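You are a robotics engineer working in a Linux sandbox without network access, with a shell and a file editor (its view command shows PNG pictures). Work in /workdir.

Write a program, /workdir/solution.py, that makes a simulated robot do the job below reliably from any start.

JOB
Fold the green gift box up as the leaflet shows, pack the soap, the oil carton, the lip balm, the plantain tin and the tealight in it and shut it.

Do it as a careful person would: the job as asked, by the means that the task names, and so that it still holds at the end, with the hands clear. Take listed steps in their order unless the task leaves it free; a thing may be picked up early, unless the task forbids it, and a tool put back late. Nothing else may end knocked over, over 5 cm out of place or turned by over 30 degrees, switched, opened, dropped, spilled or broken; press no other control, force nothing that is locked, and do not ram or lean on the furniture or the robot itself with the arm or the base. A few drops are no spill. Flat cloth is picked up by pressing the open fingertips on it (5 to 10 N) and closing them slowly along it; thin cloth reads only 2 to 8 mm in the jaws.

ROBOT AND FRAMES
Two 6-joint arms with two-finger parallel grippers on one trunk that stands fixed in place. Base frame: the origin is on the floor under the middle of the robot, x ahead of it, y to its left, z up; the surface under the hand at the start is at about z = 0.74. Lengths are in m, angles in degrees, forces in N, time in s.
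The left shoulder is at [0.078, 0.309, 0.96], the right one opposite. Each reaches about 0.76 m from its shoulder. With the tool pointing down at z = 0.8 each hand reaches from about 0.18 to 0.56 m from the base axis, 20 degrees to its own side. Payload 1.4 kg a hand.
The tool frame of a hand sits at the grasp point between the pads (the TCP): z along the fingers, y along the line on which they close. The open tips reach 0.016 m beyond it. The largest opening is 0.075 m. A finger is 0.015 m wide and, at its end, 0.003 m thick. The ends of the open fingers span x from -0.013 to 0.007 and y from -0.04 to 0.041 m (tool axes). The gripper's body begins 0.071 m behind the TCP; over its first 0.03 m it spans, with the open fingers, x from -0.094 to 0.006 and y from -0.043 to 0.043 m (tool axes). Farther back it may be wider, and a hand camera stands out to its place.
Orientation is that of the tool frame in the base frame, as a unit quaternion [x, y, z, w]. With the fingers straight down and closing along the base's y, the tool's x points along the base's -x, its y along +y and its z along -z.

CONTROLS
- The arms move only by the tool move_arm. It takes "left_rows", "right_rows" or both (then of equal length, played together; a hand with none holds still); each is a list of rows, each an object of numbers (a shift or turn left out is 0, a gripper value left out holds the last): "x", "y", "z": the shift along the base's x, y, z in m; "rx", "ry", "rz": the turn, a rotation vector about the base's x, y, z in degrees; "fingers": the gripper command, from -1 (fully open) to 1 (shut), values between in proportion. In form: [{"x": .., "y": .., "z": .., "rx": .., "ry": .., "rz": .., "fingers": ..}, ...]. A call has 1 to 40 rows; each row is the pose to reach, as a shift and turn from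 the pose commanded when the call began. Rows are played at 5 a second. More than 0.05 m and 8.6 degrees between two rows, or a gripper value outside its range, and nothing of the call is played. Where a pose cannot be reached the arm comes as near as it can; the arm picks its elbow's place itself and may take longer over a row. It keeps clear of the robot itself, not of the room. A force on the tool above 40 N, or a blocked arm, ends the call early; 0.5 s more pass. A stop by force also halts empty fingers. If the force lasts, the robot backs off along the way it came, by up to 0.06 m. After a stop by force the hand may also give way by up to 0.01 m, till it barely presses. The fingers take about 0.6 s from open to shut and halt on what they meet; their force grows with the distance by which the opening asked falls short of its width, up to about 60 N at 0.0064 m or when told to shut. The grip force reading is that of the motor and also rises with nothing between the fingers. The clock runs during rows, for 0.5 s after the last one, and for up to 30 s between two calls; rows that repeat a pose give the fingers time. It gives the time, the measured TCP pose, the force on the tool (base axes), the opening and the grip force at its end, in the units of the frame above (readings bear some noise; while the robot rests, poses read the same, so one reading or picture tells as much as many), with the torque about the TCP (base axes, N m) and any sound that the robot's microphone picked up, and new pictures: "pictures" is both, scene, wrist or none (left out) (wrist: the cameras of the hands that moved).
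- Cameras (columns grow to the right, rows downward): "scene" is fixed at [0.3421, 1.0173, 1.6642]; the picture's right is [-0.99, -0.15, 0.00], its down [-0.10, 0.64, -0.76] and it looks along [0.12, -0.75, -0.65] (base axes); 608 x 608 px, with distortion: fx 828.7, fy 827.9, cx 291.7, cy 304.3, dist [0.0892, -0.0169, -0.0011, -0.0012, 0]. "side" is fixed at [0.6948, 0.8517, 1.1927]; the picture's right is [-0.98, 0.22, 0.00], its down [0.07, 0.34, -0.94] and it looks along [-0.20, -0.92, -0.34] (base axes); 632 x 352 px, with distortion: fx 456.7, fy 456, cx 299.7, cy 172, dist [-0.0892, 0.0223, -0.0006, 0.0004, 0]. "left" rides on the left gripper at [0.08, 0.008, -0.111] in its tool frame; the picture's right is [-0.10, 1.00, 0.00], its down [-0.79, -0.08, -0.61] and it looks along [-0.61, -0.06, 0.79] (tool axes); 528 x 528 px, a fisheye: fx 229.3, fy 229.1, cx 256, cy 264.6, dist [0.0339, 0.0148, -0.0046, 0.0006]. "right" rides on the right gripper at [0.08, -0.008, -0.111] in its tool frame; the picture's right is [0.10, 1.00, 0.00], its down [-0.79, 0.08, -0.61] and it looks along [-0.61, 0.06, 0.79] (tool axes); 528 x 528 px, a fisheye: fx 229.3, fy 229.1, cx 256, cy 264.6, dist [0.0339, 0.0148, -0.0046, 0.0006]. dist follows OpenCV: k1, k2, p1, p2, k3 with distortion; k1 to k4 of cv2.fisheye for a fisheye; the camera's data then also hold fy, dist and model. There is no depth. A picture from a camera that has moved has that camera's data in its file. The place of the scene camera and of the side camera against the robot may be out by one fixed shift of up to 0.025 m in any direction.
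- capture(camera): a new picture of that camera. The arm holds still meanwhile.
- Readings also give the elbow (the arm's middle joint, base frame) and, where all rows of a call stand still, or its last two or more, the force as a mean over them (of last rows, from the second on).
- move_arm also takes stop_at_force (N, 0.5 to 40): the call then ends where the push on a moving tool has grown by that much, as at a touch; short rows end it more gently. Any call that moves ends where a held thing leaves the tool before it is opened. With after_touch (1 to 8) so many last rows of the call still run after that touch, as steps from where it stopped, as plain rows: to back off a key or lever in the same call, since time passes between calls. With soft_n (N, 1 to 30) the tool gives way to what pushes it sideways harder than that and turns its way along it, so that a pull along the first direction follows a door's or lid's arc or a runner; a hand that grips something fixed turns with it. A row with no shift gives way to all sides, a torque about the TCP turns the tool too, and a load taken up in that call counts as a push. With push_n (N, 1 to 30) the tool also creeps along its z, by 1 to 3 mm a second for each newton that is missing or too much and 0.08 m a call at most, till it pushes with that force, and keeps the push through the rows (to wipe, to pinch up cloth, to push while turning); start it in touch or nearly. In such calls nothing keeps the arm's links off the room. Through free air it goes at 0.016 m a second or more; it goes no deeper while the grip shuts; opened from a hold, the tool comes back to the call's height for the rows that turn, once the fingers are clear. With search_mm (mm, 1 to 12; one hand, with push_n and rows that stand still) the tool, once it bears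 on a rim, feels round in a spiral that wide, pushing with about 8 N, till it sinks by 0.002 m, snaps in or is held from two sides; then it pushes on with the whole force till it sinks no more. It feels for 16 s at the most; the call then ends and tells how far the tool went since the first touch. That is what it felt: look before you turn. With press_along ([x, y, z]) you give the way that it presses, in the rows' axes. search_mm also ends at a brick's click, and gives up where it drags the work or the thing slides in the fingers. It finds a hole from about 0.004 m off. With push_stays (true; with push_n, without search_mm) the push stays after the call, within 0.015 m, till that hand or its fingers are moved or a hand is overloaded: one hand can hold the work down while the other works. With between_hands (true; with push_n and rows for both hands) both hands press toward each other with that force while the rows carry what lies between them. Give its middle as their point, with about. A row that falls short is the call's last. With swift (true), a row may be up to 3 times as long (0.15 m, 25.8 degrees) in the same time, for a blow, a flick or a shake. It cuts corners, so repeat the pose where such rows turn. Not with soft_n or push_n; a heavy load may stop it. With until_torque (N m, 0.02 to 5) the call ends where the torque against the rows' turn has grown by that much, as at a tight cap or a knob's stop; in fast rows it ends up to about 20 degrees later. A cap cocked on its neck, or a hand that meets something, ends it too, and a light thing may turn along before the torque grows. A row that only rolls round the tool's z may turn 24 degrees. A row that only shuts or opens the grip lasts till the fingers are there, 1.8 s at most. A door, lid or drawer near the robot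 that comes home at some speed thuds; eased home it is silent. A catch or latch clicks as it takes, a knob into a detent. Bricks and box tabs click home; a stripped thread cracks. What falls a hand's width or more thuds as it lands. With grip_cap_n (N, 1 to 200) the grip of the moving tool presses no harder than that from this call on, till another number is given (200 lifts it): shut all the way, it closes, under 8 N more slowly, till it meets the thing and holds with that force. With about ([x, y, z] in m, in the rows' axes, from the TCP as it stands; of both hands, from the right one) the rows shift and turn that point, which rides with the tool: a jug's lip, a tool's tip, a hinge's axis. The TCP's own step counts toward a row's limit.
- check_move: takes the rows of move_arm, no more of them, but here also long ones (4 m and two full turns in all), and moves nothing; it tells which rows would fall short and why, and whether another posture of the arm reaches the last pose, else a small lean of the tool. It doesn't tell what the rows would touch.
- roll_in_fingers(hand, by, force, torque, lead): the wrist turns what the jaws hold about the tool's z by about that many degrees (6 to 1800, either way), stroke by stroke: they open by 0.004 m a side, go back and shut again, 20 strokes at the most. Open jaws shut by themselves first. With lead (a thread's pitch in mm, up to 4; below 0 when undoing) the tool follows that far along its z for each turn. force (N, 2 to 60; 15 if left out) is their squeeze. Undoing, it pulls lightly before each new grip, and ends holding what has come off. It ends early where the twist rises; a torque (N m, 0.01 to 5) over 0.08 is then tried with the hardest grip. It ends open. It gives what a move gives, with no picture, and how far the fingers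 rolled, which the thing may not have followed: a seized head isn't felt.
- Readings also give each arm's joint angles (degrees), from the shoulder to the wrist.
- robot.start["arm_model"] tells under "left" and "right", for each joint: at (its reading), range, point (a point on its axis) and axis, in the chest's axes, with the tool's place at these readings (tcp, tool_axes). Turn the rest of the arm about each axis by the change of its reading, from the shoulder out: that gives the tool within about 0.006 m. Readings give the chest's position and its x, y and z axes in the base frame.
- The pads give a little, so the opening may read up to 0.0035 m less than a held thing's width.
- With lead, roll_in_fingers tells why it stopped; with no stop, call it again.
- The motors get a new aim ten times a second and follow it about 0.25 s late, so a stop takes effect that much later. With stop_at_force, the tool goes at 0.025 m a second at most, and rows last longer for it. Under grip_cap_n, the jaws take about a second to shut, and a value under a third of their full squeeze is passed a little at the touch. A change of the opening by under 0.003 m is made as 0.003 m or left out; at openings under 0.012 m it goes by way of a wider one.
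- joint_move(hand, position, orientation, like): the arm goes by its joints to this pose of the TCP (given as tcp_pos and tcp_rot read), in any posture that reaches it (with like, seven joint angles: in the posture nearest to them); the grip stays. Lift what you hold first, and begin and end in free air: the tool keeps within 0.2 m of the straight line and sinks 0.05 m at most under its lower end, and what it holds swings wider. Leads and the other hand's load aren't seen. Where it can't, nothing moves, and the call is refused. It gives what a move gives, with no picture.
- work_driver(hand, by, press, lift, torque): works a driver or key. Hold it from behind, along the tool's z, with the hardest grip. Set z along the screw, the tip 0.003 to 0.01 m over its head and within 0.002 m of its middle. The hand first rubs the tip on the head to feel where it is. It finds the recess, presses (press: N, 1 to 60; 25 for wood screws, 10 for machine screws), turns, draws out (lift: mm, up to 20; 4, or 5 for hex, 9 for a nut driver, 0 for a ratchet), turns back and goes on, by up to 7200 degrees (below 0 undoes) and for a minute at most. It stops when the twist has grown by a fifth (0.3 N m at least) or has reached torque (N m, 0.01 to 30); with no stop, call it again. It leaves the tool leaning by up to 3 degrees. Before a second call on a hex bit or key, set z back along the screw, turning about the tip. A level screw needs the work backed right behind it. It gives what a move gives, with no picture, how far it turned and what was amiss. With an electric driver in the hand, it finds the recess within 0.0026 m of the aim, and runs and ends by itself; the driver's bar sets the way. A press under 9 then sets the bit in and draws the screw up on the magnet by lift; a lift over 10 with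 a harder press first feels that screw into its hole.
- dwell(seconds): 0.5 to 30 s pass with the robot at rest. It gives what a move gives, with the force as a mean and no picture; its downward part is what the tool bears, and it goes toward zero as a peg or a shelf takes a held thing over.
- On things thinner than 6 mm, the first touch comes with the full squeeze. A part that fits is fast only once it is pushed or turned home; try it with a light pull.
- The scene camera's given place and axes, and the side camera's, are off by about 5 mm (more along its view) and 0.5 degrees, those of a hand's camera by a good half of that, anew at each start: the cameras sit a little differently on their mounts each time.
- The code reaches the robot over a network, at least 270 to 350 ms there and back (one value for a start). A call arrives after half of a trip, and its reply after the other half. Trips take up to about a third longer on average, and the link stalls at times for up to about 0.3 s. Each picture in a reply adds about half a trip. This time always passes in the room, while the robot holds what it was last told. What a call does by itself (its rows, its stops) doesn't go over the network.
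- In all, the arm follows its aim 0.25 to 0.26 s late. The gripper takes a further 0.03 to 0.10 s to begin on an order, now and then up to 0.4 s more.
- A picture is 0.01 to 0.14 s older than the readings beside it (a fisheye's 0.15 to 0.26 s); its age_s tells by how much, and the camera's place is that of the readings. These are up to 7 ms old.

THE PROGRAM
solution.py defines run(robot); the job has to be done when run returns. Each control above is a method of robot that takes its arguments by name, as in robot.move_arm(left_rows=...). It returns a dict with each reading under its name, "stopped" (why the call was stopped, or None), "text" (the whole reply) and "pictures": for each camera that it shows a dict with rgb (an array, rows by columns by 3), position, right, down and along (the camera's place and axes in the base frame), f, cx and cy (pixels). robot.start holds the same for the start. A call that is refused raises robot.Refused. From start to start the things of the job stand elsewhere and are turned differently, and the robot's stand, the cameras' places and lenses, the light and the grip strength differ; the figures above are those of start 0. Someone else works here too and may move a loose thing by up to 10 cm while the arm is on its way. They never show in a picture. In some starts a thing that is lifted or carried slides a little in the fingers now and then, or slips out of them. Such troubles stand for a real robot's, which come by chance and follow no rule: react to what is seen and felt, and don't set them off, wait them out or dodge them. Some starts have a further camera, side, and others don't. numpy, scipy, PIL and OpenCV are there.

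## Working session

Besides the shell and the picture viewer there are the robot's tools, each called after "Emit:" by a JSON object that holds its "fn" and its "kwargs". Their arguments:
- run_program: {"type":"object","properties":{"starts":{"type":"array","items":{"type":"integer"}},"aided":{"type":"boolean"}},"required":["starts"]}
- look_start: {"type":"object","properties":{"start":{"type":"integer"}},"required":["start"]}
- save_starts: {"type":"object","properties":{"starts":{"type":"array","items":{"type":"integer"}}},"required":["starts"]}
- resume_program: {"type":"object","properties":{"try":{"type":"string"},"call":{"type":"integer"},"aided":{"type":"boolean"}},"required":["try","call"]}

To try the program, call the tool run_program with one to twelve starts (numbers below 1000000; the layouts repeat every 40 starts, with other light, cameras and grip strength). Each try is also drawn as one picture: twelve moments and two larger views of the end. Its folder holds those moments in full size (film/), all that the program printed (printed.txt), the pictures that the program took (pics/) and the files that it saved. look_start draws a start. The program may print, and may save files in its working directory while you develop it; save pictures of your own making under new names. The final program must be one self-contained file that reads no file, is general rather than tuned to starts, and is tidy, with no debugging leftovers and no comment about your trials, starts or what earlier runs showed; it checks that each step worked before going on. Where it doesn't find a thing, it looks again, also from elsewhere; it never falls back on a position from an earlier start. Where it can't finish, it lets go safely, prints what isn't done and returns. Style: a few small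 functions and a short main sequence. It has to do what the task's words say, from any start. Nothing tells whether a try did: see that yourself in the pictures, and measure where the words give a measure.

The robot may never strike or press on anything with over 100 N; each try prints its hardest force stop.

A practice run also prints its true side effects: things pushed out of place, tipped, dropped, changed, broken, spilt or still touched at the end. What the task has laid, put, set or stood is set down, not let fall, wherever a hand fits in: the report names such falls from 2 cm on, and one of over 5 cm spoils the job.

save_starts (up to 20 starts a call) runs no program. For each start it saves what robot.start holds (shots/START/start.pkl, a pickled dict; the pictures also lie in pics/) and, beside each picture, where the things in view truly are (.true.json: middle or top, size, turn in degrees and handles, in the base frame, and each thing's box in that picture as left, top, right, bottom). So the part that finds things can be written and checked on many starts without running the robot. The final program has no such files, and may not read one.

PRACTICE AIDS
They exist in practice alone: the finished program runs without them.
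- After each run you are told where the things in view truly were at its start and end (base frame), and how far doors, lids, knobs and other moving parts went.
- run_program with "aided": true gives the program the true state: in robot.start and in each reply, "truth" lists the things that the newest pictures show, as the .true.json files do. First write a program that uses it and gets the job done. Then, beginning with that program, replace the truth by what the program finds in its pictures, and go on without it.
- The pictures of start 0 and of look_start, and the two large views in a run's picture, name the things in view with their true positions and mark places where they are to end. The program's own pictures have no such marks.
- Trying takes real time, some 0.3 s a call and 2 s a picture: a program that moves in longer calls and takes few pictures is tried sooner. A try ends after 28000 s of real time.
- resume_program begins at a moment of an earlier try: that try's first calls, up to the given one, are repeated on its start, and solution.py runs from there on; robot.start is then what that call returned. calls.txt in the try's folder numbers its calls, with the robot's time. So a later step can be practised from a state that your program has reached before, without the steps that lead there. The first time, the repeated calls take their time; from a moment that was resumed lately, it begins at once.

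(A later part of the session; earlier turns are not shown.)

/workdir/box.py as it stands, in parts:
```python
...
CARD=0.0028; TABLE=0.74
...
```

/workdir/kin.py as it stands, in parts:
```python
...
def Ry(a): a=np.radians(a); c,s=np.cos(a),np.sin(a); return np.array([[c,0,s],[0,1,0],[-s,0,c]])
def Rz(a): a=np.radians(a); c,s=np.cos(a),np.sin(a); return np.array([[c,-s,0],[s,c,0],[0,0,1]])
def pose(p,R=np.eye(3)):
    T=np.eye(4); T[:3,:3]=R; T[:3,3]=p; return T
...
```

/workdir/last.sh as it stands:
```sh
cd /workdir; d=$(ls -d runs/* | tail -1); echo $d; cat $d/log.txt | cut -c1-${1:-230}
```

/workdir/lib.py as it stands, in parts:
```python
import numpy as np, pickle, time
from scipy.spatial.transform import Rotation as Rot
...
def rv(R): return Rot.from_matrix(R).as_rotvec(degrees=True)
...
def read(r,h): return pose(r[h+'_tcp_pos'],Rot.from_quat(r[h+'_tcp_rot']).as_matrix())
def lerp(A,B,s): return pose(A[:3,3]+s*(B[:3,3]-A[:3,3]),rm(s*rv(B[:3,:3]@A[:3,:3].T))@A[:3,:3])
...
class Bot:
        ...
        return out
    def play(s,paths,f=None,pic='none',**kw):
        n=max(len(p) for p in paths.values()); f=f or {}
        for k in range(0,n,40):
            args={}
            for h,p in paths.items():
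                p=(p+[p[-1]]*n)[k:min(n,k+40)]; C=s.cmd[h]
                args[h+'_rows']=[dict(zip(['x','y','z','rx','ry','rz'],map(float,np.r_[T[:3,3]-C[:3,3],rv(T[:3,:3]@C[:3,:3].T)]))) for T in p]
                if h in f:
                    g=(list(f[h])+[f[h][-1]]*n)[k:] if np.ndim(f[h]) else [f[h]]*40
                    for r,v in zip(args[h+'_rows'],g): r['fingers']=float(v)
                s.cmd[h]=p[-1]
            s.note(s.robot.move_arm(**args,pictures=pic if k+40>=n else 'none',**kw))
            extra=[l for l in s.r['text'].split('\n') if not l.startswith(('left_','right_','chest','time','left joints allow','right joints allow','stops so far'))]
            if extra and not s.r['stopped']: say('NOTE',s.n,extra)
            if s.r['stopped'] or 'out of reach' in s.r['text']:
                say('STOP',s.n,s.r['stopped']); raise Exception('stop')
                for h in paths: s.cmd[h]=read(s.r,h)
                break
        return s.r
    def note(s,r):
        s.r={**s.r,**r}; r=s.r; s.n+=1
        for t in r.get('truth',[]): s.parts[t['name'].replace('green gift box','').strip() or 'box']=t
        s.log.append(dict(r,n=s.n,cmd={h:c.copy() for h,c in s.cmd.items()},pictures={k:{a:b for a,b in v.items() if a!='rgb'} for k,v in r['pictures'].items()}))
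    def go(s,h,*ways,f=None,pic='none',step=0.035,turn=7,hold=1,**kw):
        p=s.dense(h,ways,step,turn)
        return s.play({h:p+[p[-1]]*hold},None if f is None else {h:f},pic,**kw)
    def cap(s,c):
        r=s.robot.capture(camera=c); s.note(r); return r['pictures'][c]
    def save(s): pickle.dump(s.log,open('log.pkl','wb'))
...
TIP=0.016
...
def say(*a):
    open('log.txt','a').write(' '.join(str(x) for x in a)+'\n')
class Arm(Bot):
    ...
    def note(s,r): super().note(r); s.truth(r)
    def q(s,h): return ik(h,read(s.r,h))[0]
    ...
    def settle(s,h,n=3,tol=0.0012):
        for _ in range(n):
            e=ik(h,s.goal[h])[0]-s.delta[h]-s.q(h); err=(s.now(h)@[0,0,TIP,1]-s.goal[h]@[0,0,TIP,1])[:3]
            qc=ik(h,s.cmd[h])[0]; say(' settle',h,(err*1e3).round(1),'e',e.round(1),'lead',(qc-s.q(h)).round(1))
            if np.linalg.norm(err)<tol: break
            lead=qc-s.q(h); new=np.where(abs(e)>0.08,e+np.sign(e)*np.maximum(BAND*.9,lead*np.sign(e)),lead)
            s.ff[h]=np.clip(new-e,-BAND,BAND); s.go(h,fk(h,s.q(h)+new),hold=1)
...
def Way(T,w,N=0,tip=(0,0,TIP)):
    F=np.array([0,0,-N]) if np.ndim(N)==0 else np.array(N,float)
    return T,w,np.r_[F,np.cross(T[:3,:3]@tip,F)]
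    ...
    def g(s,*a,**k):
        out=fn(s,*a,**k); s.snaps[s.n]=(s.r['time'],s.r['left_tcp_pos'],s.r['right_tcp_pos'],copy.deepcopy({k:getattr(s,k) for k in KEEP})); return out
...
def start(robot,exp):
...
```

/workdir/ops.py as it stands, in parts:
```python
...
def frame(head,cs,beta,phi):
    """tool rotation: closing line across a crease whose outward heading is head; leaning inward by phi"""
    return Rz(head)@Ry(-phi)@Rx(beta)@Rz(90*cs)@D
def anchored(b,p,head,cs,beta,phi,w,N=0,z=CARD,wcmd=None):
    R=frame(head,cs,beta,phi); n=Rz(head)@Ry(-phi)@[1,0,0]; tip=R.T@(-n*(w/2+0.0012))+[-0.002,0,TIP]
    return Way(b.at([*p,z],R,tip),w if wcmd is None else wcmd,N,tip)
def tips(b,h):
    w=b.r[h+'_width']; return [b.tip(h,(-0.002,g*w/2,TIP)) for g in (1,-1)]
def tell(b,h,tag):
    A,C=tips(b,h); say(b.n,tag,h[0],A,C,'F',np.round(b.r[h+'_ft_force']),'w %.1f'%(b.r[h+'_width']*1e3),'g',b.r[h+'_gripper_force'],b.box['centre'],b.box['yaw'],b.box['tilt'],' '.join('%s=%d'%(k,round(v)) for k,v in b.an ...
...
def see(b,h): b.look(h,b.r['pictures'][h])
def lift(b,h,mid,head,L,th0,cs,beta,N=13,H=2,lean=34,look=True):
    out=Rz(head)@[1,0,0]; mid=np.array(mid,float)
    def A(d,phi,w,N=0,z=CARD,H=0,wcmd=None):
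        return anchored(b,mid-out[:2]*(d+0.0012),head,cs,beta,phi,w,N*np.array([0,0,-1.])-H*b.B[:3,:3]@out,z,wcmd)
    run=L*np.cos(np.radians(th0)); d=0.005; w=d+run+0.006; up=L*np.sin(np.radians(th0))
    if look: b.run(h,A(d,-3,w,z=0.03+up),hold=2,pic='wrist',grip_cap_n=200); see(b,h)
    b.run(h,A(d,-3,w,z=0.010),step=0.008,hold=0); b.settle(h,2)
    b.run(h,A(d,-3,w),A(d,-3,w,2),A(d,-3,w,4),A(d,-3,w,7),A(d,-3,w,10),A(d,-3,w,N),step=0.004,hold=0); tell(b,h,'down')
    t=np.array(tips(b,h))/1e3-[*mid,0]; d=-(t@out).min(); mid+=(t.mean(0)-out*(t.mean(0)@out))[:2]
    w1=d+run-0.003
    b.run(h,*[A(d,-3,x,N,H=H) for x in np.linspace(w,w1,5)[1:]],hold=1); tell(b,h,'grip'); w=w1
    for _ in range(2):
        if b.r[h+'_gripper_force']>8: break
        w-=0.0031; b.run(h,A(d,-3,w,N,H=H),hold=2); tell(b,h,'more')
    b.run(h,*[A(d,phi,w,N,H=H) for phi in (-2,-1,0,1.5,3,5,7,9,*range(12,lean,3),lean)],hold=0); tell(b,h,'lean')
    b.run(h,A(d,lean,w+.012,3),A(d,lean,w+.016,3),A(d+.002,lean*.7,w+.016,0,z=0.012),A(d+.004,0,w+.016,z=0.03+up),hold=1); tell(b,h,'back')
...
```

Emit:
{"fn": "run_program", "kwargs": {"starts": [24], "aided": true}}

```text
start 24: the program crashed; ended at 67 s after 29 calls; force stops 0; side effects: gift box right side is still touched; picture: runs/023_start24/film.png
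truly, at the start (base frame, m): green gift box middle [0.398, -0.106, 0.741], turned 156.0 degrees; soap middle [0.339, 0.307, 0.75], turned -7.0 degrees; green gift box inside top [0.397, -0.107, 0.743], turned 156.0 degrees; oil carton middle [0.38, -0.518, 0.751], turned 153.0 degrees; lip balm middle [0.389, -0.411, 0.751], turned -65.0 degrees; plantain tin middle [0.345, 0.199, 0.749], turned 168.0 degrees; tealight middle [0.458, 0.235, 0.748], turned -103.0 degrees; green gift box lid middle [0.325, -0.267, 0.741], turned to -0.0 degrees (shut 90.0, open 0.0); green gift box back wall middle [0.361, -0.189, 0.741], turned to -0.0 degrees (shut 90.0, open 0.0); green gift box left lid wing middle [0.429, -0.317, 0.741], turned to 0.0 degrees (shut 90.0, open 0.0); green gift box lid flap middle [0.292, -0.342, 0.741], turned to 0.0 degrees (shut 90.0, open 0.0); green gift box right front ear middle [0.321, 0.03, 0.741], turned to -0.0 degrees (shut 90.0, open 0.0); green gift box left back ear middle [0.476, -0.24, 0.741], turned to 0.0 degrees (shut 90.0, open 0.0); green gift box right lid wing middle [0.219, -0.222, 0.741], turned to 0.0 degrees (shut 90.0, open 0.0); green gift box right back ear middle [0.246, -0.137, 0.741], turned to 0.0 degrees (shut 90.0, open 0.0); green gift box right side middle [0.283, -0.054, 0.741], turned to 0.0 degrees (shut 90.0, open 0.0)
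truly, at the end (base frame, m): green gift box middle [0.392, -0.104, 0.741], turned 155.0 degrees; soap middle [0.339, 0.307, 0.75], turned -7.0 degrees; green gift box inside top [0.392, -0.105, 0.743], turned 155.0 degrees; oil carton middle [0.38, -0.518, 0.751], turned 153.0 degrees; lip balm middle [0.389, -0.411, 0.751], turned -65.0 degrees; plantain tin middle [0.345, 0.199, 0.749], turned 168.0 degrees; tealight middle [0.458, 0.235, 0.748], turned -103.0 degrees; green gift box right side middle [0.284, -0.055, 0.759], turned to 45.0 degrees (shut 90.0, open 0.0); green gift box right back ear middle [0.247, -0.137, 0.759], turned to 0.2 degrees (shut 90.0, open 0.0); green gift box right front ear middle [0.323, 0.03, 0.759], turned to 0.0 degrees (shut 90.0, open 0.0); green gift box back wall middle [0.354, -0.187, 0.741], turned to 0.0 degrees (shut 90.0, open 0.0); green gift box front wall middle [0.43, -0.021, 0.742], turned to 0.1 degrees (shut 90.0, open 0.0); green gift box right lid wing middle [0.213, -0.22, 0.742], turned to 0.0 degrees (shut 90.0, open 0.0); green gift box wall top middle [0.442, 0.004, 0.742], turned to -0.0 degrees (shut 90.0, open 0.0); green gift box inner wall middle [0.453, 0.029, 0.742], turned to -0.0 degrees (shut 90.0, open 0.0); green gift box lid middle [0.319, -0.265, 0.742], turned to -0.0 degrees (shut 90.0, open 0.0)
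truly, parts that move: green gift box lid turns from 90 (shut) to 0 (open) degrees: -0 at the start, -0.1 to -0 on the way, -0 at the end; green gift box back wall turns from 90 (shut) to 0 (open) degrees: -0 at the start, -0 to 0.2 on the way, 0 at the end; green gift box left lid wing turns from 90 (shut) to 0 (open) degrees: 0 at the start, 0 to 0 on the way, 0 at the end; green gift box lid flap turns from 90 (shut) to 0 (open) degrees: 0 at the start, 0 to 0 on the way, 0 at the end; green gift box right front ear turns from 90 (shut) to 0 (open) degrees: -0 at the start, -0 to -0 on the way, 0 at the end; green gift box left back ear turns from 90 (shut) to 0 (open) degrees: 0 at the start, 0 to 0 on the way, 0 at the end; green gift box right lid wing turns from 90 (shut) to 0 (open) degrees: 0 at the start, 0 to 0 on the way, 0 at the end; green gift box right back ear turns from 90 (shut) to 0 (open) degrees: 0 at the start, 0 to 0.2 on the way, 0.2 at the end
Traceback (most recent call last):
  File "solution.py", line 3, in run
    def run(robot): start(robot,exp)
                    ~~~~~^^^^^^^^^^^
  File "/workdir/lib.py", line 149, in start
    try: exp(b)
         ~~~^^^
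  File "solution.py", line 9, in exp
    if b.ang['side-']>20: crease(b,h,(-0.1015,0),180,0.0476,b.ang['side-'],-1,-20,128)
                          ~~~~~~^^^^^^^^^^^^^^^^^^^^^^^^^^^^^^^^^^^^^^^^^^^^^^^^^^^^^^
  File "/workdir/ops.py", line 42, in crease
    b.run(h,*ways,hold=0); tell(b,h,'wedge%d'%ths[-1])
    ~~~~~^^^^^^^^^^^^^^^^
  File "/workdir/lib.py", line 135, in g
    out=fn(s,*a,**k); s.snaps[s.n]=(s.r['time'],s.r['left_tcp_pos'],s.r['right_tcp_pos'],copy.deepcopy({k:getattr(s,k) for k in KEEP})); return out
  File "/workdir/lib.py", line 123, in run_ways
    s.play({h:rows+[rows[-1]]*hold},{h:fs},pic,**kw)
    ~~~~~~^^^^^^^^^^^^^^^^^^^^^^^^^^^^^^^^^^^^^^^^^^
  File "/workdir/lib.py", line 35, in play
    say('STOP',s.n,s.r['stopped']); raise Exception('stop')
                                    ^^^^^^^^^^^^^^^^^^^^^^^
Exception: stop
```

```bash
/workdir/last.sh
```

```text
runs/023_start24
look right [-0.5 -0.3  0.5 -0.1 -0.4  2.3] 190 213
look right [-0.7 -0.2  0.5 -0.4 -0.7  1.9] 171 217
 settle right [-4.  -4.1 -3.6] e [-0.  -0.5 -0.1 -0.7  0.  -0.2] lead [ 0.4  0.8  0.8 -1.3  0.6  0.2]
 settle right [ 1.4  1.2 -0.8] e [ 0.  -0.2 -0.2  0.8  0.   0.2] lead [ 0.5 -1.3 -1.  -0.5  0.6 -0.4]
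6 down r [-157.2   -0.6    2.3] [-98.9  -0.7   4.9] F [ 2. -2. 26.] w 58.3 g 0.1 [0.398, -0.106, 0.741] 156.0 0 
7 grip r [-146.7   -1.7    2.4] [-97.6  -1.9   4.4] F [-8. -3. 22.] w 49.2 g 10.4 [0.395, -0.104, 0.741] 156.0 0 
8 lean r [-132.7   -2.3   35.6] [-98.3  -2.6   4.6] F [-4.  2. 13.] w 46.3 g 0.2 [0.396, -0.105, 0.741] 156.0 0 side-=14
9 back r [-160.2   -1.    29.6] [-96.8  -1.   28.8] F [ 6.  4. -3.] w 63.4 g 0.0 [0.395, -0.106, 0.741] 156.0 0 side-=14
look right [-0.7 -0.1  0.5 -0.8 -0.8  2. ] 165 206
 settle right [-5.1 -5.2 -4.1] e [ 0.1 -0.3 -0.7 -0.1  0.2 -0.1] lead [ 0.5  1.   0.2 -0.8  0.8  0.6]
 settle right [-1.9 -1.9 -0.9] e [-0.1  0.2 -0.7  0.4 -0.2  0.1] lead [ 0.4 -0.9 -1.5 -0.3  0.6 -0.5]
14 down r [-155.6    0.7    2.2] [-98.6   0.6   4.5] F [ 0. -2. 22.] w 57.1 g 0.0 [0.395, -0.106, 0.741] 156.0 0 side-=14
15 grip r [-146.2   -0.9    2.2] [-98.7  -0.9   3.9] F [-8. -2. 20.] w 47.5 g 11.9 [0.393, -0.104, 0.741] 156.0 0 side-=14
16 lean r [-129.5   -0.8   34.5] [-95.2  -1.    4.4] F [-5.  1. 15.] w 45.6 g 0.2 [0.393, -0.104, 0.741] 156.0 0 side-=60
17 back r [-156.2    0.6   41.9] [-93.8   1.1  41.2] F [ 5.  3. -2.] w 62.4 g 0.0 [0.391, -0.104, 0.741] 156.0 0 side-=27
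look right [-0.4 -0.2  0.6 -0.7 -0.7  2.4] 166 202
 settle right [-6.7 -4.3 -3.8] e [-0.4 -0.2 -0.8 -0.2 -0.2 -0.7] lead [ 0.   1.1  0.1 -0.8  0.4  0. ]
 settle right [-0.5 -1.7 -0.1] e [ 0.1  0.2 -0.5  0.3  0.   0.5] lead [-0.3 -0.9 -1.3 -0.5 -0.5 -0.2]
22 down r [-152.4   -0.1    2.4] [-99.1  -0.1   4.7] F [ 2. -4. 26.] w 53.3 g 0.1 [0.391, -0.104, 0.741] 156.0 0 side-=27
23 grip r [-142.6   -0.3    2.7] [-98.8  -0.1   4.4] F [-9. -1. 22.] w 43.9 g 10.5 [0.388, -0.103, 0.741] 156.0 0 side-=27
24 lean r [-127.7   -0.2   32.8] [-96.7  -0.7   5.1] F [-5.  2. 16.] w 41.5 g 0.1 [0.389, -0.103, 0.741] 156.0 0 side-=74
25 back r [-154.8   -0.4   51.9] [-97.2  -0.4  51.4] F [ 5.  4. -1.] w 57.6 g 0.2 [0.388, -0.103, 0.742] 156.0 0 side-=36
look right [-0.4 -0.2  0.6 -0.5 -0.3  2.6] 144 198
 settle right [-3.8 -4.4 -1.8] e [-0.1 -0.1 -0.2 -0.9 -0.3 -0.3] lead [ 0.3  1.2  0.7 -1.5  0.3  0.4]
28 down r [-143.6    2.    12. ] [-105.9    1.8   12.2] F [ 0.  1. -4.] w 37.7 g 0.1 [0.388, -0.103, 0.741] 156.0 0 side-=29
STOP 29 stopped in row 8 (right hand): the held thing left the tool; the commanded pose is now the measured one
```

```bash
cd /workdir; python3 - <<'EOF'
import re
s=open('lib.py').read()
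a=s.index("    def play("); b=s.index("    def note(s,r):\n        s.r=")
s=s[:a]+'''    def play(s,paths,f=None,pic='none',**kw):
        n=max(len(p) for p in paths.values()); f=f or {}
        paths={h:(p+[p[-1]]*n)[:n] for h,p in paths.items()}
        f={h:(list(g)+[g[-1]]*n)[:n] if np.ndim(g) else [g]*n for h,g in f.items()}
        k=0
        while k<n:
            args={}
            for h,p in paths.items():
                p=p[k:k+40]; C=s.cmd[h]
                args[h+'_rows']=[dict(zip(['x','y','z','rx','ry','rz'],map(float,np.r_[T[:3,3]-C[:3,3],rv(T[:3,:3]@C[:3,:3].T)]))) for T in p]
                if h in f:
                    for r,v in zip(args[h+'_rows'],f[h][k:]): r['fingers']=float(v)
                s.cmd[h]=p[-1]
            s.note(s.robot.move_arm(**args,pictures=pic if k+40>=n else 'none',**kw))
            extra=[l for l in s.r['text'].split('\\n') if not l.startswith(('left_','right_','chest','time','left joints allow','right joints allow','stops so far'))]
            if extra and not s.r['stopped']: say('NOTE',s.n,extra)
            if s.r['stopped'] and 'held thing' in s.r['stopped']:
                say('STOP',s.n,s.r['stopped'][:60]); m=re.search(r'row (\\d+)',s.r['stopped']); k=min(n-1,k+(int(m.group(1))-1 if m else 39))
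                for h in paths:
                    s.cmd[h]=read(s.r,h); paths[h].insert(k,lerp(s.cmd[h],paths[h][k],.5))
                    if h in f: f[h].insert(k,f[h][k])
                n+=1; continue
            if s.r['stopped'] or 'out of reach' in s.r['text']:
                say('STOP',s.n,s.r['stopped']); raise Exception('stop')
            k+=40
        return s.r
'''+s[b:]
s=s.replace("import numpy as np, pickle, time","import numpy as np, pickle, time, re")
s=s.replace("say(' settle',h,(err*1e3).round(1),'e',e.round(1),'lead',(qc-s.q(h)).round(1))","say(' settle',h,(err*1e3).round(1))")
s=s.replace("    try: exp(b)\n    finally:","    try: exp(b)\n    except Exception:\n        import traceback; say(traceback.format_exc()[-500:])\n    finally:")
open('lib.py','w').write(s)
s=open('ops.py').read()
s=s[:s.index('def lift(')]+'''def fold(b,h,mid,head,L,th0,cs,beta,N=13,H=2,lean=45,top=128):
    out=Rz(head)@[1,0,0]; mid=np.array(mid,float); B=b.B.copy()
    def A(d,phi,w,N=0,z=CARD,H=0):
        R=frame(head,cs,beta,phi); n=Rz(head)@Ry(-phi)@[1,0,0]; tip=R.T@(-n*(w/2+0.0012))+[-0.002,0,TIP]
        return Way(B@pose(np.r_[mid-out[:2]*(d+0.0012),z]-R@tip,R),w,N*np.array([0,0,-1.])-H*B[:3,:3]@out,tip)
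    run=L*np.cos(np.radians(th0)); d=0.004; w=d+run+0.006; up=L*np.sin(np.radians(th0))
    b.run(h,A(d,-3,w,z=0.03+up),hold=2,pic='wrist',grip_cap_n=200); see(b,h)
    b.run(h,A(d,-3,w,z=0.010),step=0.008,hold=0); b.settle(h,2)
    b.run(h,A(d,-3,w),A(d,-3,w,2),A(d,-3,w,4),A(d,-3,w,7),A(d,-3,w,10),A(d,-3,w,N),step=0.004,hold=0); tell(b,h,'down')
    t=np.array(tips(b,h))/1e3-[*mid,0]; d=-(t@out).min(); mid+=(t.mean(0)-out*(t.mean(0)@out))[:2]
    close=lambda w0,w1:[A(d,-3,x,N,H=H) for x in np.linspace(w0,w1,int(abs(w0-w1)/0.003)+2)[1:]]
    ways=close(w,d+run-0.003); w=d+run-0.003
    for k in range(5):
        b.run(h,*ways,hold=1); tell(b,h,'grip')
        while b.r[h+'_gripper_force']<8 and w>d+0.006:
            w1=max(w-(0.0031 if b.r[h+'_gripper_force']>3 or k==0 else 0.0062),d+0.004); b.run(h,*close(w,w1),hold=1); w=w1; tell(b,h,'more')
        if w<d+0.015: break
        b.run(h,*[A(d,phi,w,N,H=H) for phi in ((-2,-1,0,1.5,3,5,7,9,*range(12,lean,3),lean) if k==0 else range(0,lean+1,5))],hold=0); tell(b,h,'lean')
        ways=[A(d,lean,w+.005,N),A(d,lean*.8,w+.009,N),A(d,-3,w+.009,N)]+close(w+.009,w-.003); w-=0.003
    b.run(h,*[A(d,phi,w,N*.6) for phi in np.linspace(0,top-88,9)],hold=0); tell(b,h,'over')
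    b.run(h,A(d,0,w,N*.6),A(d+.004,0,w+.012,0),A(d+.004,0,w+.012,z=L+0.02),hold=1,pic='wrist'); tell(b,h,'up')
'''
open('ops.py','w').write(s)
EOF
cat > solution.py <<'EOF'
import sys; sys.path.insert(0,'/workdir')
from ops import *
def run(robot): start(robot,exp)
def exp(b):
    h='right'
    b.run(h,anchored(b,(-0.09,0),180,-1,-20,0,0.075,z=0.12),hold=2,pic='wrist'); see(b,h)
    fold(b,h,(-0.1015,0),180,0.0476,0,-1,-20)
EOF
```

```text
(no output)
```

Emit:
{"fn": "run_program", "kwargs": {"starts": [24], "aided": true}}

```text
start 24: the program ran to its end; ended at 56 s after 21 calls; force stops 0; side effects: none; picture: runs/024_start24/film.png
truly, at the start (base frame, m): green gift box middle [0.398, -0.106, 0.741], turned 156.0 degrees; soap middle [0.339, 0.307, 0.75], turned -7.0 degrees; green gift box inside top [0.397, -0.107, 0.743], turned 156.0 degrees; oil carton middle [0.38, -0.518, 0.751], turned 153.0 degrees; lip balm middle [0.389, -0.411, 0.751], turned -65.0 degrees; plantain tin middle [0.345, 0.199, 0.749], turned 168.0 degrees; tealight middle [0.458, 0.235, 0.748], turned -103.0 degrees; green gift box lid middle [0.325, -0.267, 0.741], turned to -0.0 degrees (shut 90.0, open 0.0); green gift box back wall middle [0.361, -0.189, 0.741], turned to -0.0 degrees (shut 90.0, open 0.0); green gift box left lid wing middle [0.429, -0.317, 0.741], turned to 0.0 degrees (shut 90.0, open 0.0); green gift box lid flap middle [0.292, -0.342, 0.741], turned to 0.0 degrees (shut 90.0, open 0.0); green gift box right front ear middle [0.321, 0.03, 0.741], turned to -0.0 degrees (shut 90.0, open 0.0); green gift box left back ear middle [0.476, -0.24, 0.741], turned to 0.0 degrees (shut 90.0, open 0.0); green gift box right lid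 wing middle [0.219, -0.222, 0.741], turned to 0.0 degrees (shut 90.0, open 0.0); green gift box right back ear middle [0.246, -0.137, 0.741], turned to 0.0 degrees (shut 90.0, open 0.0); green gift box right side middle [0.283, -0.054, 0.741], turned to 0.0 degrees (shut 90.0, open 0.0)
truly, at the end (base frame, m): green gift box middle [0.404, -0.112, 0.742], turned 154.0 degrees; soap middle [0.339, 0.307, 0.75], turned -7.0 degrees; green gift box inside top [0.403, -0.113, 0.743], turned 154.0 degrees; oil carton middle [0.38, -0.518, 0.751], turned 153.0 degrees; lip balm middle [0.389, -0.411, 0.751], turned -65.0 degrees; plantain tin middle [0.345, 0.199, 0.749], turned 168.0 degrees; tealight middle [0.458, 0.235, 0.748], turned -103.0 degrees; green gift box right side middle [0.302, -0.062, 0.763], turned to 62.2 degrees (shut 90.0, open 0.0); green gift box right back ear middle [0.263, -0.144, 0.763], turned to 0.2 degrees (shut 90.0, open 0.0); green gift box right front ear middle [0.343, 0.021, 0.763], turned to -0.0 degrees (shut 90.0, open 0.0); green gift box back wall middle [0.364, -0.194, 0.742], turned to -0.0 degrees (shut 90.0, open 0.0); green gift box front wall middle [0.444, -0.029, 0.742], turned to 0.0 degrees (shut 90.0, open 0.0); green gift box wall top middle [0.456, -0.004, 0.742], turned to -0.0 degrees (shut 90.0, open 0.0); green gift box right lid wing middle [0.222, -0.224, 0.742], turned to 0.2 degrees (shut 90.0, open 0.0); green gift box inner wall middle [0.468, 0.02, 0.742], turned to -0.0 degrees (shut 90.0, open 0.0); green gift box lid middle [0.327, -0.271, 0.742], turned to 0.0 degrees (shut 90.0, open 0.0)
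truly, parts that move: green gift box lid turns from 90 (shut) to 0 (open) degrees: -0 at the start, -0.1 to -0 on the way, 0 at the end; green gift box back wall turns from 90 (shut) to 0 (open) degrees: -0 at the start, -0 to 0.1 on the way, -0 at the end; green gift box left lid wing turns from 90 (shut) to 0 (open) degrees: 0 at the start, 0 to 0 on the way, 0 at the end; green gift box lid flap turns from 90 (shut) to 0 (open) degrees: 0 at the start, 0 to 0 on the way, 0 at the end; green gift box right front ear turns from 90 (shut) to 0 (open) degrees: -0 at the start, -0 to -0 on the way, -0 at the end; green gift box left back ear turns from 90 (shut) to 0 (open) degrees: 0 at the start, 0 to 0 on the way, 0 at the end; green gift box right lid wing turns from 90 (shut) to 0 (open) degrees: 0 at the start, 0 to 0.2 on the way, 0.2 at the end; green gift box right back ear turns from 90 (shut) to 0 (open) degrees: 0 at the start, 0 to 0.2 on the way, 0.2 at the end
```

```bash
/workdir/last.sh
```

```text
runs/024_start24
look right [-0.6 -0.3  0.5 -0.2 -0.4  2.3] 191 213
look right [-0.7 -0.2  0.6 -0.2 -0.8  1.8] 170 218
 settle right [-4.7 -4.1 -3.4]
 settle right [-0.3 -1.4 -1.7]
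6 down r [-156.6   -0.1    2.1] [-99.5  -0.2   4.3] F [ 1. -3. 24.] w 57.1 g 0.1 [0.398, -0.106, 0.741] 156.0 0 
7 grip r [-148.1   -1.7    2.2] [-98.9  -1.9   4. ] F [-8. -1. 20.] w 49.2 g 14.2 [0.396, -0.104, 0.741] 156.0 0 
8 lean r [-132.    -1.7   38.6] [-99.3  -2.    5.2] F [-4.  4. 13.] w 46.8 g 0.1 [0.397, -0.105, 0.741] 156.0 0 side-=18
9 grip r [-146.4    5.     3.3] [-102.     5.4    4.8] F [-8. -2. 15.] w 44.4 g 11.5 [0.396, -0.105, 0.742] 156.0 0 side-=12
10 lean r [-129.1    5.2   37.2] [-98.3   5.5   6. ] F [-5.  4. 14.] w 43.9 g 9.0 [0.396, -0.105, 0.741] 156.0 0 side-=60
11 grip r [-143.3    5.1    4.1] [-101.1    5.6    5.3] F [-7. -2. 15.] w 42.2 g 10.5 [0.395, -0.106, 0.741] 156.0 0 side-=23
12 lean r [-126.6    5.1   35.8] [-97.2   4.9   6.1] F [-5.  4. 13.] w 41.8 g 7.1 [0.395, -0.106, 0.741] 156.0 0 side-=71
13 grip r [-134.6    3.1    2.9] [-99.1   3.5   4.5] F [-7. -1. 14.] w 35.5 g 0.9 [0.394, -0.105, 0.741] 156.0 0 side-=41
14 more r [-129.2    3.9    2.8] [-99.1   4.3   4.2] F [-8. -2. 18.] w 30.2 g 2.0 [0.394, -0.106, 0.741] 156.0 0 side-=49
15 more r [-125.2    3.5    2.6] [-99.8   3.9   3.7] F [-8. -2. 19.] w 25.4 g 0.1 [0.395, -0.106, 0.741] 156.0 0 side-=56
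16 more r [-117.3    3.6    2.8] [-98.6   3.9   3.7] F [-7. -1. 18.] w 18.7 g 0.5 [0.395, -0.106, 0.741] 156.0 0 side-=65
17 more r [-110.1    3.6    3.2] [-99.3   3.7   3.7] F [-7.  1. 19.] w 10.8 g 0.9 [0.396, -0.106, 0.741] 156.0 0 side-=74
18 more r [-105.     1.8    3.4] [-98.8   2.    3.7] F [-8. -2. 19.] w 6.2 g 0.8 [0.396, -0.106, 0.741] 155.0 0 side-=80
19 over r [-102.5    2.7    9.4] [-96.9   2.9   4.9] F [-6.  2. 12.] w 7.2 g 8.0 [0.396, -0.106, 0.741] 155.0 0 side-=120
STOP 20 stopped in row 5 (right hand): the held thing left the tool;
21 up r [-123.9    1.3   68.4] [-105.9    1.9   68.1] F [ 0. -2. -4.] w 18.0 g 0.1 [0.404, -0.112, 0.742] 154.0 0 side-=62
```

```bash
cd /workdir; python3 - <<'EOF'
s=open('ops.py').read()
s=s[:s.index("    b.run(h,*[A(d,phi,w,N*.6)")]+'''    b.run(h,*[A(d,phi,w,N*.7) for phi in np.linspace(0,top-80,10)],hold=0); tell(b,h,'over')
    b.run(h,A(d,top-80,w+.006,N*.7),A(d,top-85,w+.012,N*.7),A(d,0,w+.012,N*.5),A(d+.002,0,w+.014,0),A(d+.004,0,w+.014,z=0.01),A(d+.004,0,w+.014,z=L+0.02),hold=1,pic='wrist'); tell(b,h,'up')
'''
open('ops.py','w').write(s)
EOF
cat > solution.py <<'EOF'
import sys; sys.path.insert(0,'/workdir')
from ops import *
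def run(robot): start(robot,exp)
def exp(b):
    h='right'
    b.run(h,anchored(b,(-0.09,0),180,-1,-20,0,0.075,z=0.12),hold=2,pic='wrist'); see(b,h)
    fold(b,h,(-0.1015,0),180,0.0476,0,-1,-20,top=125)
    b.run(h,anchored(b,(-0.09,0),180,-1,-20,0,0.06,z=0.10),anchored(b,(0.09,0),0,1,20,0,0.06,z=0.08))
    fold(b,h,(0.1015,0),0,0.0476,0,1,20,top=125)
EOF
```

```text
(no output)
```

Emit:
{"fn": "run_program", "kwargs": {"starts": [24,36,76], "aided": true}}

```text
start 24: the program ran to its end; ended at 54 s after 22 calls; force stops 0; side effects: none; picture: runs/025_start24/film.png
truly, at the start (base frame, m): green gift box middle [0.398, -0.106, 0.741], turned 156.0 degrees; soap middle [0.339, 0.307, 0.75], turned -7.0 degrees; green gift box inside top [0.397, -0.107, 0.743], turned 156.0 degrees; oil carton middle [0.38, -0.518, 0.751], turned 153.0 degrees; lip balm middle [0.389, -0.411, 0.751], turned -65.0 degrees; plantain tin middle [0.345, 0.199, 0.749], turned 168.0 degrees; tealight middle [0.458, 0.235, 0.748], turned -103.0 degrees; green gift box lid middle [0.325, -0.267, 0.741], turned to -0.0 degrees (shut 90.0, open 0.0); green gift box back wall middle [0.361, -0.189, 0.741], turned to -0.0 degrees (shut 90.0, open 0.0); green gift box left lid wing middle [0.429, -0.317, 0.741], turned to 0.0 degrees (shut 90.0, open 0.0); green gift box lid flap middle [0.292, -0.342, 0.741], turned to 0.0 degrees (shut 90.0, open 0.0); green gift box right front ear middle [0.321, 0.03, 0.741], turned to -0.0 degrees (shut 90.0, open 0.0); green gift box left back ear middle [0.476, -0.24, 0.741], turned to 0.0 degrees (shut 90.0, open 0.0); green gift box right lid wing middle [0.219, -0.222, 0.741], turned to 0.0 degrees (shut 90.0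, open 0.0); green gift box right back ear middle [0.246, -0.137, 0.741], turned to 0.0 degrees (shut 90.0, open 0.0); green gift box right side middle [0.283, -0.054, 0.741], turned to 0.0 degrees (shut 90.0, open 0.0)
truly, at the end (base frame, m): green gift box middle [0.401, -0.106, 0.742], turned 155.0 degrees; soap middle [0.339, 0.307, 0.75], turned -7.0 degrees; green gift box inside top [0.401, -0.107, 0.743], turned 155.0 degrees; oil carton middle [0.38, -0.518, 0.751], turned 153.0 degrees; lip balm middle [0.389, -0.411, 0.751], turned -65.0 degrees; plantain tin middle [0.345, 0.199, 0.749], turned 168.0 degrees; tealight middle [0.458, 0.235, 0.748], turned -103.0 degrees; green gift box right side middle [0.3, -0.058, 0.764], turned to 65.5 degrees (shut 90.0, open 0.0); green gift box right back ear middle [0.262, -0.141, 0.764], turned to -0.2 degrees (shut 90.0, open 0.0); green gift box right front ear middle [0.339, 0.025, 0.764], turned to -0.1 degrees (shut 90.0, open 0.0); green gift box back wall middle [0.363, -0.188, 0.742], turned to 0.0 degrees (shut 90.0, open 0.0); green gift box front wall middle [0.44, -0.023, 0.742], turned to 0.2 degrees (shut 90.0, open 0.0); green gift box right lid wing middle [0.221, -0.22, 0.742], turned to 0.0 degrees (shut 90.0, open 0.0); green gift box wall top middle [0.452, 0.002, 0.742], turned to -0.0 degrees (shut 90.0, open 0.0); green gift box inner wall middle [0.463, 0.027, 0.742], turned to -0.0 degrees (shut 90.0, open 0.0); green gift box lid middle [0.326, -0.266, 0.742], turned to -0.0 degrees (shut 90.0, open 0.0)
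truly, parts that move: green gift box lid turns from 90 (shut) to 0 (open) degrees: -0 at the start, -0.2 to -0 on the way, -0 at the end; green gift box back wall turns from 90 (shut) to 0 (open) degrees: -0 at the start, -0 to 0.2 on the way, 0 at the end; green gift box left lid wing turns from 90 (shut) to 0 (open) degrees: 0 at the start, 0 to 0 on the way, 0 at the end; green gift box lid flap turns from 90 (shut) to 0 (open) degrees: 0 at the start, 0 to 0 on the way, 0 at the end; green gift box right front ear turns from 90 (shut) to 0 (open) degrees: -0 at the start, -0.1 to -0 on the way, -0.1 at the end; green gift box left back ear turns from 90 (shut) to 0 (open) degrees: 0 at the start, 0 to 0 on the way, 0 at the end; green gift box right lid wing turns from 90 (shut) to 0 (open) degrees: 0 at the start, 0 to 0 on the way, 0 at the end; green gift box right back ear turns from 90 (shut) to 0 (open) degrees: 0 at the start, -0.2 to 0.3 on the way, -0.2 at the end

start 36: the program ran to its end; ended at 97 s after 40 calls; force stops 0; side effects: none; picture: runs/025_start36/film.png
truly, at the start (base frame, m): green gift box middle [0.394, -0.103, 0.741], turned 160.0 degrees; soap middle [0.365, 0.305, 0.75], turned -100.0 degrees; green gift box inside top [0.394, -0.105, 0.743], turned 160.0 degrees; oil carton middle [0.372, -0.458, 0.751], turned -80.0 degrees; lip balm middle [0.388, -0.408, 0.751], turned -90.0 degrees; plantain tin middle [0.292, 0.226, 0.749], turned -100.0 degrees; tealight middle [0.415, 0.19, 0.748], turned 2.0 degrees; green gift box back wall middle [0.363, -0.189, 0.741], turned to -0.0 degrees (shut 90.0, open 0.0); green gift box lid middle [0.334, -0.27, 0.741], turned to -0.0 degrees (shut 90.0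, open 0.0); green gift box right back ear middle [0.245, -0.146, 0.741], turned to 0.0 degrees (shut 90.0, open 0.0); green gift box left back ear middle [0.482, -0.231, 0.741], turned to 0.0 degrees (shut 90.0, open 0.0); green gift box right side middle [0.275, -0.061, 0.741], turned to 0.0 degrees (shut 90.0, open 0.0); green gift box right lid wing middle [0.225, -0.234, 0.741], turned to 0.0 degrees (shut 90.0, open 0.0); green gift box left lid wing middle [0.442, -0.312, 0.741], turned to 0.0 degrees (shut 90.0, open 0.0); green gift box left side middle [0.513, -0.146, 0.741], turned to 0.0 degrees (shut 90.0, open 0.0); green gift box right front ear middle [0.307, 0.026, 0.741], turned to -0.0 degrees (shut 90.0, open 0.0)
truly, at the end (base frame, m): green gift box middle [0.394, -0.103, 0.742], turned 159.0 degrees; soap middle [0.365, 0.305, 0.75], turned -100.0 degrees; green gift box inside top [0.394, -0.104, 0.743], turned 159.0 degrees; oil carton middle [0.372, -0.458, 0.751], turned -80.0 degrees; lip balm middle [0.388, -0.408, 0.751], turned -90.0 degrees; plantain tin middle [0.292, 0.226, 0.749], turned -100.0 degrees; tealight middle [0.415, 0.19, 0.748], turned 2.0 degrees; green gift box left side middle [0.512, -0.149, 0.742], turned to 0.0 degrees (shut 90.0, open 0.0); green gift box left back ear middle [0.478, -0.233, 0.742], turned to 0.4 degrees (shut 90.0, open 0.0); green gift box left front ear middle [0.545, -0.063, 0.742], turned to 0.2 degrees (shut 90.0, open 0.0); green gift box back wall middle [0.361, -0.188, 0.742], turned to -0.0 degrees (shut 90.0, open 0.0); green gift box front wall middle [0.428, -0.018, 0.742], turned to 0.1 degrees (shut 90.0, open 0.0); green gift box left lid wing middle [0.436, -0.313, 0.742],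 turned to 0.1 degrees (shut 90.0, open 0.0); green gift box wall top middle [0.438, 0.008, 0.742], turned to -0.0 degrees (shut 90.0, open 0.0); green gift box inner wall middle [0.448, 0.034, 0.742], turned to -0.0 degrees (shut 90.0, open 0.0); green gift box lid middle [0.329, -0.268, 0.742], turned to 0.0 degrees (shut 90.0, open 0.0)
truly, parts that move: green gift box back wall turns from 90 (shut) to 0 (open) degrees: -0 at the start, -0 to 0.1 on the way, -0 at the end; green gift box lid turns from 90 (shut) to 0 (open) degrees: -0 at the start, -0.1 to -0 on the way, 0 at the end; green gift box right back ear turns from 90 (shut) to 0 (open) degrees: 0 at the start, 0 to 0.3 on the way, 0.3 at the end; green gift box left back ear turns from 90 (shut) to 0 (open) degrees: 0 at the start, 0 to 0.4 on the way, 0.4 at the end; green gift box right side turns from 90 (shut) to 0 (open) degrees: 0 at the start, 0 to 128.2 on the way, 66.9 at the end; green gift box right lid wing turns from 90 (shut) to 0 (open) degrees: 0 at the start, 0 to 0.1 on the way, 0.1 at the end; green gift box left lid wing turns from 90 (shut) to 0 (open) degrees: 0 at the start, 0 to 0.1 on the way, 0.1 at the end; green gift box left side turns from 90 (shut) to 0 (open) degrees: 0 at the start, 0 to 2.5 on the way, 0 at the end

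start 76: the program ran to its end; ended at 6 s after 2 calls; force stops 0; side effects: none; picture: runs/025_start76/film.png
truly, at the start (base frame, m): green gift box middle [0.394, -0.103, 0.741], turned 160.0 degrees; soap middle [0.365, 0.305, 0.75], turned -100.0 degrees; green gift box inside top [0.394, -0.105, 0.743], turned 160.0 degrees; oil carton middle [0.372, -0.458, 0.751], turned -80.0 degrees; lip balm middle [0.388, -0.408, 0.751], turned -90.0 degrees; plantain tin middle [0.292, 0.226, 0.749], turned -100.0 degrees; tealight middle [0.415, 0.19, 0.748], turned 2.0 degrees; green gift box right front ear middle [0.307, 0.026, 0.741], turned to -0.0 degrees (shut 90.0, open 0.0); green gift box right side middle [0.275, -0.061, 0.741], turned to 0.0 degrees (shut 90.0, open 0.0); green gift box lid middle [0.334, -0.27, 0.741], turned to -0.0 degrees (shut 90.0, open 0.0); green gift box back wall middle [0.363, -0.189, 0.741], turned to -0.0 degrees (shut 90.0, open 0.0); green gift box front wall middle [0.425, -0.018, 0.741], turned to -0.0 degrees (shut 90.0, open 0.0); green gift box wall top middle [0.434, 0.009, 0.741], turned to -0.0 degrees (shut 90.0, open 0.0); green gift box inner wall middle [0.444, 0.034, 0.741], turned to -0.0 degrees (shut 90.0, open 0.0); green gift box right lid wing middle [0.225, -0.234, 0.741], turned to 0.0 degrees (shut 90.0, open 0.0); green gift box lid flap middle [0.306, -0.347, 0.741], turned to 0.0 degrees (shut 90.0, open 0.0)
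truly, at the end (base frame, m): green gift box middle [0.394, -0.103, 0.741], turned 160.0 degrees; soap middle [0.365, 0.305, 0.75], turned -100.0 degrees; green gift box inside top [0.394, -0.105, 0.743], turned 160.0 degrees; oil carton middle [0.372, -0.458, 0.751], turned -80.0 degrees; lip balm middle [0.388, -0.408, 0.751], turned -90.0 degrees; plantain tin middle [0.292, 0.226, 0.749], turned -100.0 degrees; tealight middle [0.415, 0.19, 0.748], turned 2.0 degrees; green gift box right side middle [0.275, -0.061, 0.741], turned to 0.0 degrees (shut 90.0, open 0.0); green gift box right back ear middle [0.245, -0.146, 0.741], turned to 0.0 degrees (shut 90.0, open 0.0); green gift box right front ear middle [0.307, 0.026, 0.741], turned to -0.0 degrees (shut 90.0, open 0.0); green gift box back wall middle [0.363, -0.189, 0.741], turned to -0.0 degrees (shut 90.0, open 0.0); green gift box right lid wing middle [0.225, -0.234, 0.741], turned to 0.0 degrees (shut 90.0, open 0.0); green gift box front wall middle [0.425, -0.018, 0.741], turned to -0.0 degrees (shut 90.0, open 0.0); green gift box wall top middle [0.434, 0.009, 0.741], turned to -0.0 degrees (shut 90.0, open 0.0); green gift box lid middle [0.334, -0.27, 0.741], turned to -0.0 degrees (shut 90.0, open 0.0); green gift box inner wall middle [0.444, 0.034, 0.741], turned to -0.0 degrees (shut 90.0, open 0.0)
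truly, parts that move: green gift box right front ear turns from 90 (shut) to 0 (open) degrees: -0 at the start, -0 to -0 on the way, -0 at the end; green gift box right side turns from 90 (shut) to 0 (open) degrees: 0 at the start, 0 to 0 on the way, 0 at the end; green gift box lid turns from 90 (shut) to 0 (open) degrees: -0 at the start, -0 to -0 on the way, -0 at the end; green gift box back wall turns from 90 (shut) to 0 (open) degrees: -0 at the start, -0 to -0 on the way, -0 at the end; green gift box front wall turns from 90 (shut) to 0 (open) degrees: -0 at the start, -0 to -0 on the way, -0 at the end; green gift box wall top turns from 90 (shut) to 0 (open) degrees: -0 at the start, -0 to -0 on the way, -0 at the end; green gift box inner wall turns from 90 (shut) to 0 (open) degrees: -0 at the start, -0 to -0 on the way, -0 at the end; green gift box right lid wing turns from 90 (shut) to 0 (open) degrees: 0 at the start, 0 to 0 on the way, 0 at the end
```

```bash
cd /workdir; for d in $(ls -d runs/* | tail -3); do echo $d; grep -v settle $d/log.txt | cut -c1-170 | grep -v more; done
```

```text
runs/025_start24
look right [-0.5 -0.4  0.5 -0.2 -0.4  2.3] 190 213
look right [-0.7 -0.3  0.6 -0.2 -0.7  1.8] 171 218
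6 down r [-156.9   -0.8    2.1] [-99.9  -0.8   4.2] F [ 2. -2. 26.] w 57.1 g 0.1 [0.398, -0.106, 0.741] 156.0 0 
7 grip r [-147.8   -2.3    2.2] [-99.8  -2.4   4.1] F [-8. -3. 20.] w 48.0 g 11.1 [0.396, -0.104, 0.741] 156.0 0 
8 lean r [-130.1   -2.    38.1] [-97.4  -2.3   5.4] F [-5.  3. 13.] w 46.3 g 1.8 [0.396, -0.104, 0.741] 156.0 0 side-=48
9 grip r [-144.7   -1.6    3. ] [-100.1   -1.3    4.6] F [-7. -1. 15.] w 44.6 g 11.3 [0.395, -0.104, 0.741] 156.0 0 side-=20
STOP 10 stopped in row 9 (right hand): the held thing left the tool;
11 lean r [-128.    -1.6   35.7] [-97.4  -2.2   5.3] F [-4.  3. 14.] w 43.2 g 3.1 [0.395, -0.104, 0.741] 156.0 0 side-=68
STOP 12 stopped in row 16 (right hand): the held thing left the tool
13 grip r [-140.8    0.3    2.6] [-99.5   0.5   4.6] F [-6. -0. 14.] w 41.3 g 0.1 [0.395, -0.104, 0.741] 156.0 0 side-=32
20 over r [-102.2    0.7   10.5] [-96.6   0.8   5.1] F [-7.  3. 14.] w 7.7 g 13.1 [0.396, -0.105, 0.741] 156.0 0 side-=124
21 up r [-118.3    1.7   71.1] [-97.9   2.1  71.1] F [-1. -0. -3.] w 20.4 g 0.1 [0.401, -0.106, 0.742] 155.0 0 side-=66
NOTE 22 ['right hand out of reach, approached as far as the arm can: row 2 (row 2: the arm would meet the other arm; short by 0.007 m and 0.0 degrees)']
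STOP 22 None
y", line 142, in g
    out=fn(s,*a,**k); s.snaps[s.n]=(s.r['time'],s.r['left_tcp_pos'],s.r['right_tcp_pos'],copy.deepcopy({k:getattr(s,k) for k in KEEP})); return out
  File "/workdir/lib.py", line 130, in run_ways
    s.play({h:rows+[rows[-1]]*hold},{h:fs},pic,**kw)
    ~~~~~~^^^^^^^^^^^^^^^^^^^^^^^^^^^^^^^^^^^^^^^^^^
  File "/workdir/lib.py", line 43, in play
    say('STOP',s.n,s.r['stopped']); raise Exception('stop')
                                    ^^^^^^^^^^^^^^^^^^^^^^^
Exception: stop

runs/025_start36
look right [-1.6  1.7 -0.9  2.1  0.2  3. ] 196 221
look right [-2.1  1.4 -1.1  2.7 -0.3  2.2] 176 222
6 down r [-158.9   -0.5    1.4] [-101.3   -0.5    3.2] F [ 1. -2. 24.] w 57.6 g 0.1 [0.394, -0.103, 0.741] 160.0 0 
7 grip r [-149.6   -1.2    1.5] [-102.9   -1.4    3.1] F [-8. -2. 20.] w 46.8 g 11.7 [0.392, -0.103, 0.741] 160.0 0 
8 lean r [-132.    -5.3   33.4] [-99.9  -5.7   1.6] F [-6.  3. 12.] w 45.2 g 4.2 [0.393, -0.103, 0.741] 160.0 0 side-=47
9 grip r [-148.4   -0.5    2.7] [-104.    -0.1    3.8] F [-9. -3. 17.] w 44.4 g 12.1 [0.392, -0.102, 0.741] 160.0 0 side-=13
10 lean r [-130.2   -3.4   32.8] [-99.3  -3.5   2.3] F [-5.  2. 14.] w 43.4 g 11.0 [0.392, -0.103, 0.741] 160.0 0 side-=59
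11 grip r [-144.7   -0.6    3. ] [-103.1   -0.2    4.2] F [-9. -3. 17.] w 41.6 g 15.5 [0.391, -0.103, 0.741] 160.0 0 side-=24
12 lean r [-127.5   -6.2   31.1] [-98.9  -6.7   2.6] F [-4.  1. 13.] w 40.4 g 7.5 [0.392, -0.104, 0.741] 159.0 0 side-=72
STOP 13 stopped in row 16 (right hand): the held thing left the tool
14 grip r [-136.8   -3.3    2.1] [-101.2   -2.5    3.6] F [-6. -0. 16.] w 35.6 g 1.0 [0.391, -0.104, 0.741] 159.0 0 side-=40
20 over r [-101.    -5.6    4.8] [-97.6  -5.6   1.5] F [-5. -0. 11.] w 4.8 g 4.0 [0.393, -0.104, 0.741] 160.0 0 side-=128
21 up r [-119.7   -3.3   71.2] [-99.7  -2.5  71.2] F [-1.  0. -3.] w 20.0 g 0.0 [0.4, -0.104, 0.742] 158.0 0 side-=67
look right [-0.7  1.  -1.5  2.5 -0.2  3.8] 143 224
27 down r [98.3 -2.   2.2] [154.8  -2.2  -0.8] F [ 2.  2. 19.] w 56.6 g 0.0 [0.4, -0.104, 0.742] 158.0 0 side-=67
28 grip r [97.   0.2  3.3] [145.7   0.4   1.1] F [ 8. -1. 12.] w 48.8 g 7.7 [0.401, -0.104, 0.741] 158.0 0 side-=67
32 lean r [98.8  4.6  1.9] [124.7   3.8  28.7] F [ 2. -1. 14.] w 37.2 g 0.1 [0.4, -0.104, 0.741] 158.0 0 side-=67
33 grip r [107.1   1.    3.3] [142.3   0.9   3.1] F [ 7.  1. 11.] w 35.2 g 0.2 [0.401, -0.104, 0.741] 158.0 0 side-=67
39 over r [105.2   2.8   3.5] [109.7   2.6   8.1] F [1. 0. 9.] w 6.4 g 0.1 [0.394, -0.103, 0.741] 159.0 0 side-=67
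40 up r [102.8  -2.4  71.3] [125.2  -2.8  71.7] F [-1. -1. -3.] w 22.4 g 0.1 [0.394, -0.103, 0.742] 159.0 0 side-=67
runs/025_start76
look right [-1.8  1.8 -1.3  2.4 -0.   2.8] 196 224
NOTE 2 ['right hand out of reach, approached as far as the arm can: row 1 (row 1: the arm would meet the other arm; short by 0.012 m and 4.0 degrees)']
STOP 2 None
y", line 142, in g
    out=fn(s,*a,**k); s.snaps[s.n]=(s.r['time'],s.r['left_tcp_pos'],s.r['right_tcp_pos'],copy.deepcopy({k:getattr(s,k) for k in KEEP})); return out
  File "/workdir/lib.py", line 130, in run_ways
    s.play({h:rows+[rows[-1]]*hold},{h:fs},pic,**kw)
    ~~~~~~^^^^^^^^^^^^^^^^^^^^^^^^^^^^^^^^^^^^^^^^^^
  File "/workdir/lib.py", line 43, in play
    say('STOP',s.n,s.r['stopped']); raise Exception('stop')
                                    ^^^^^^^^^^^^^^^^^^^^^^^
Exception: stop
```

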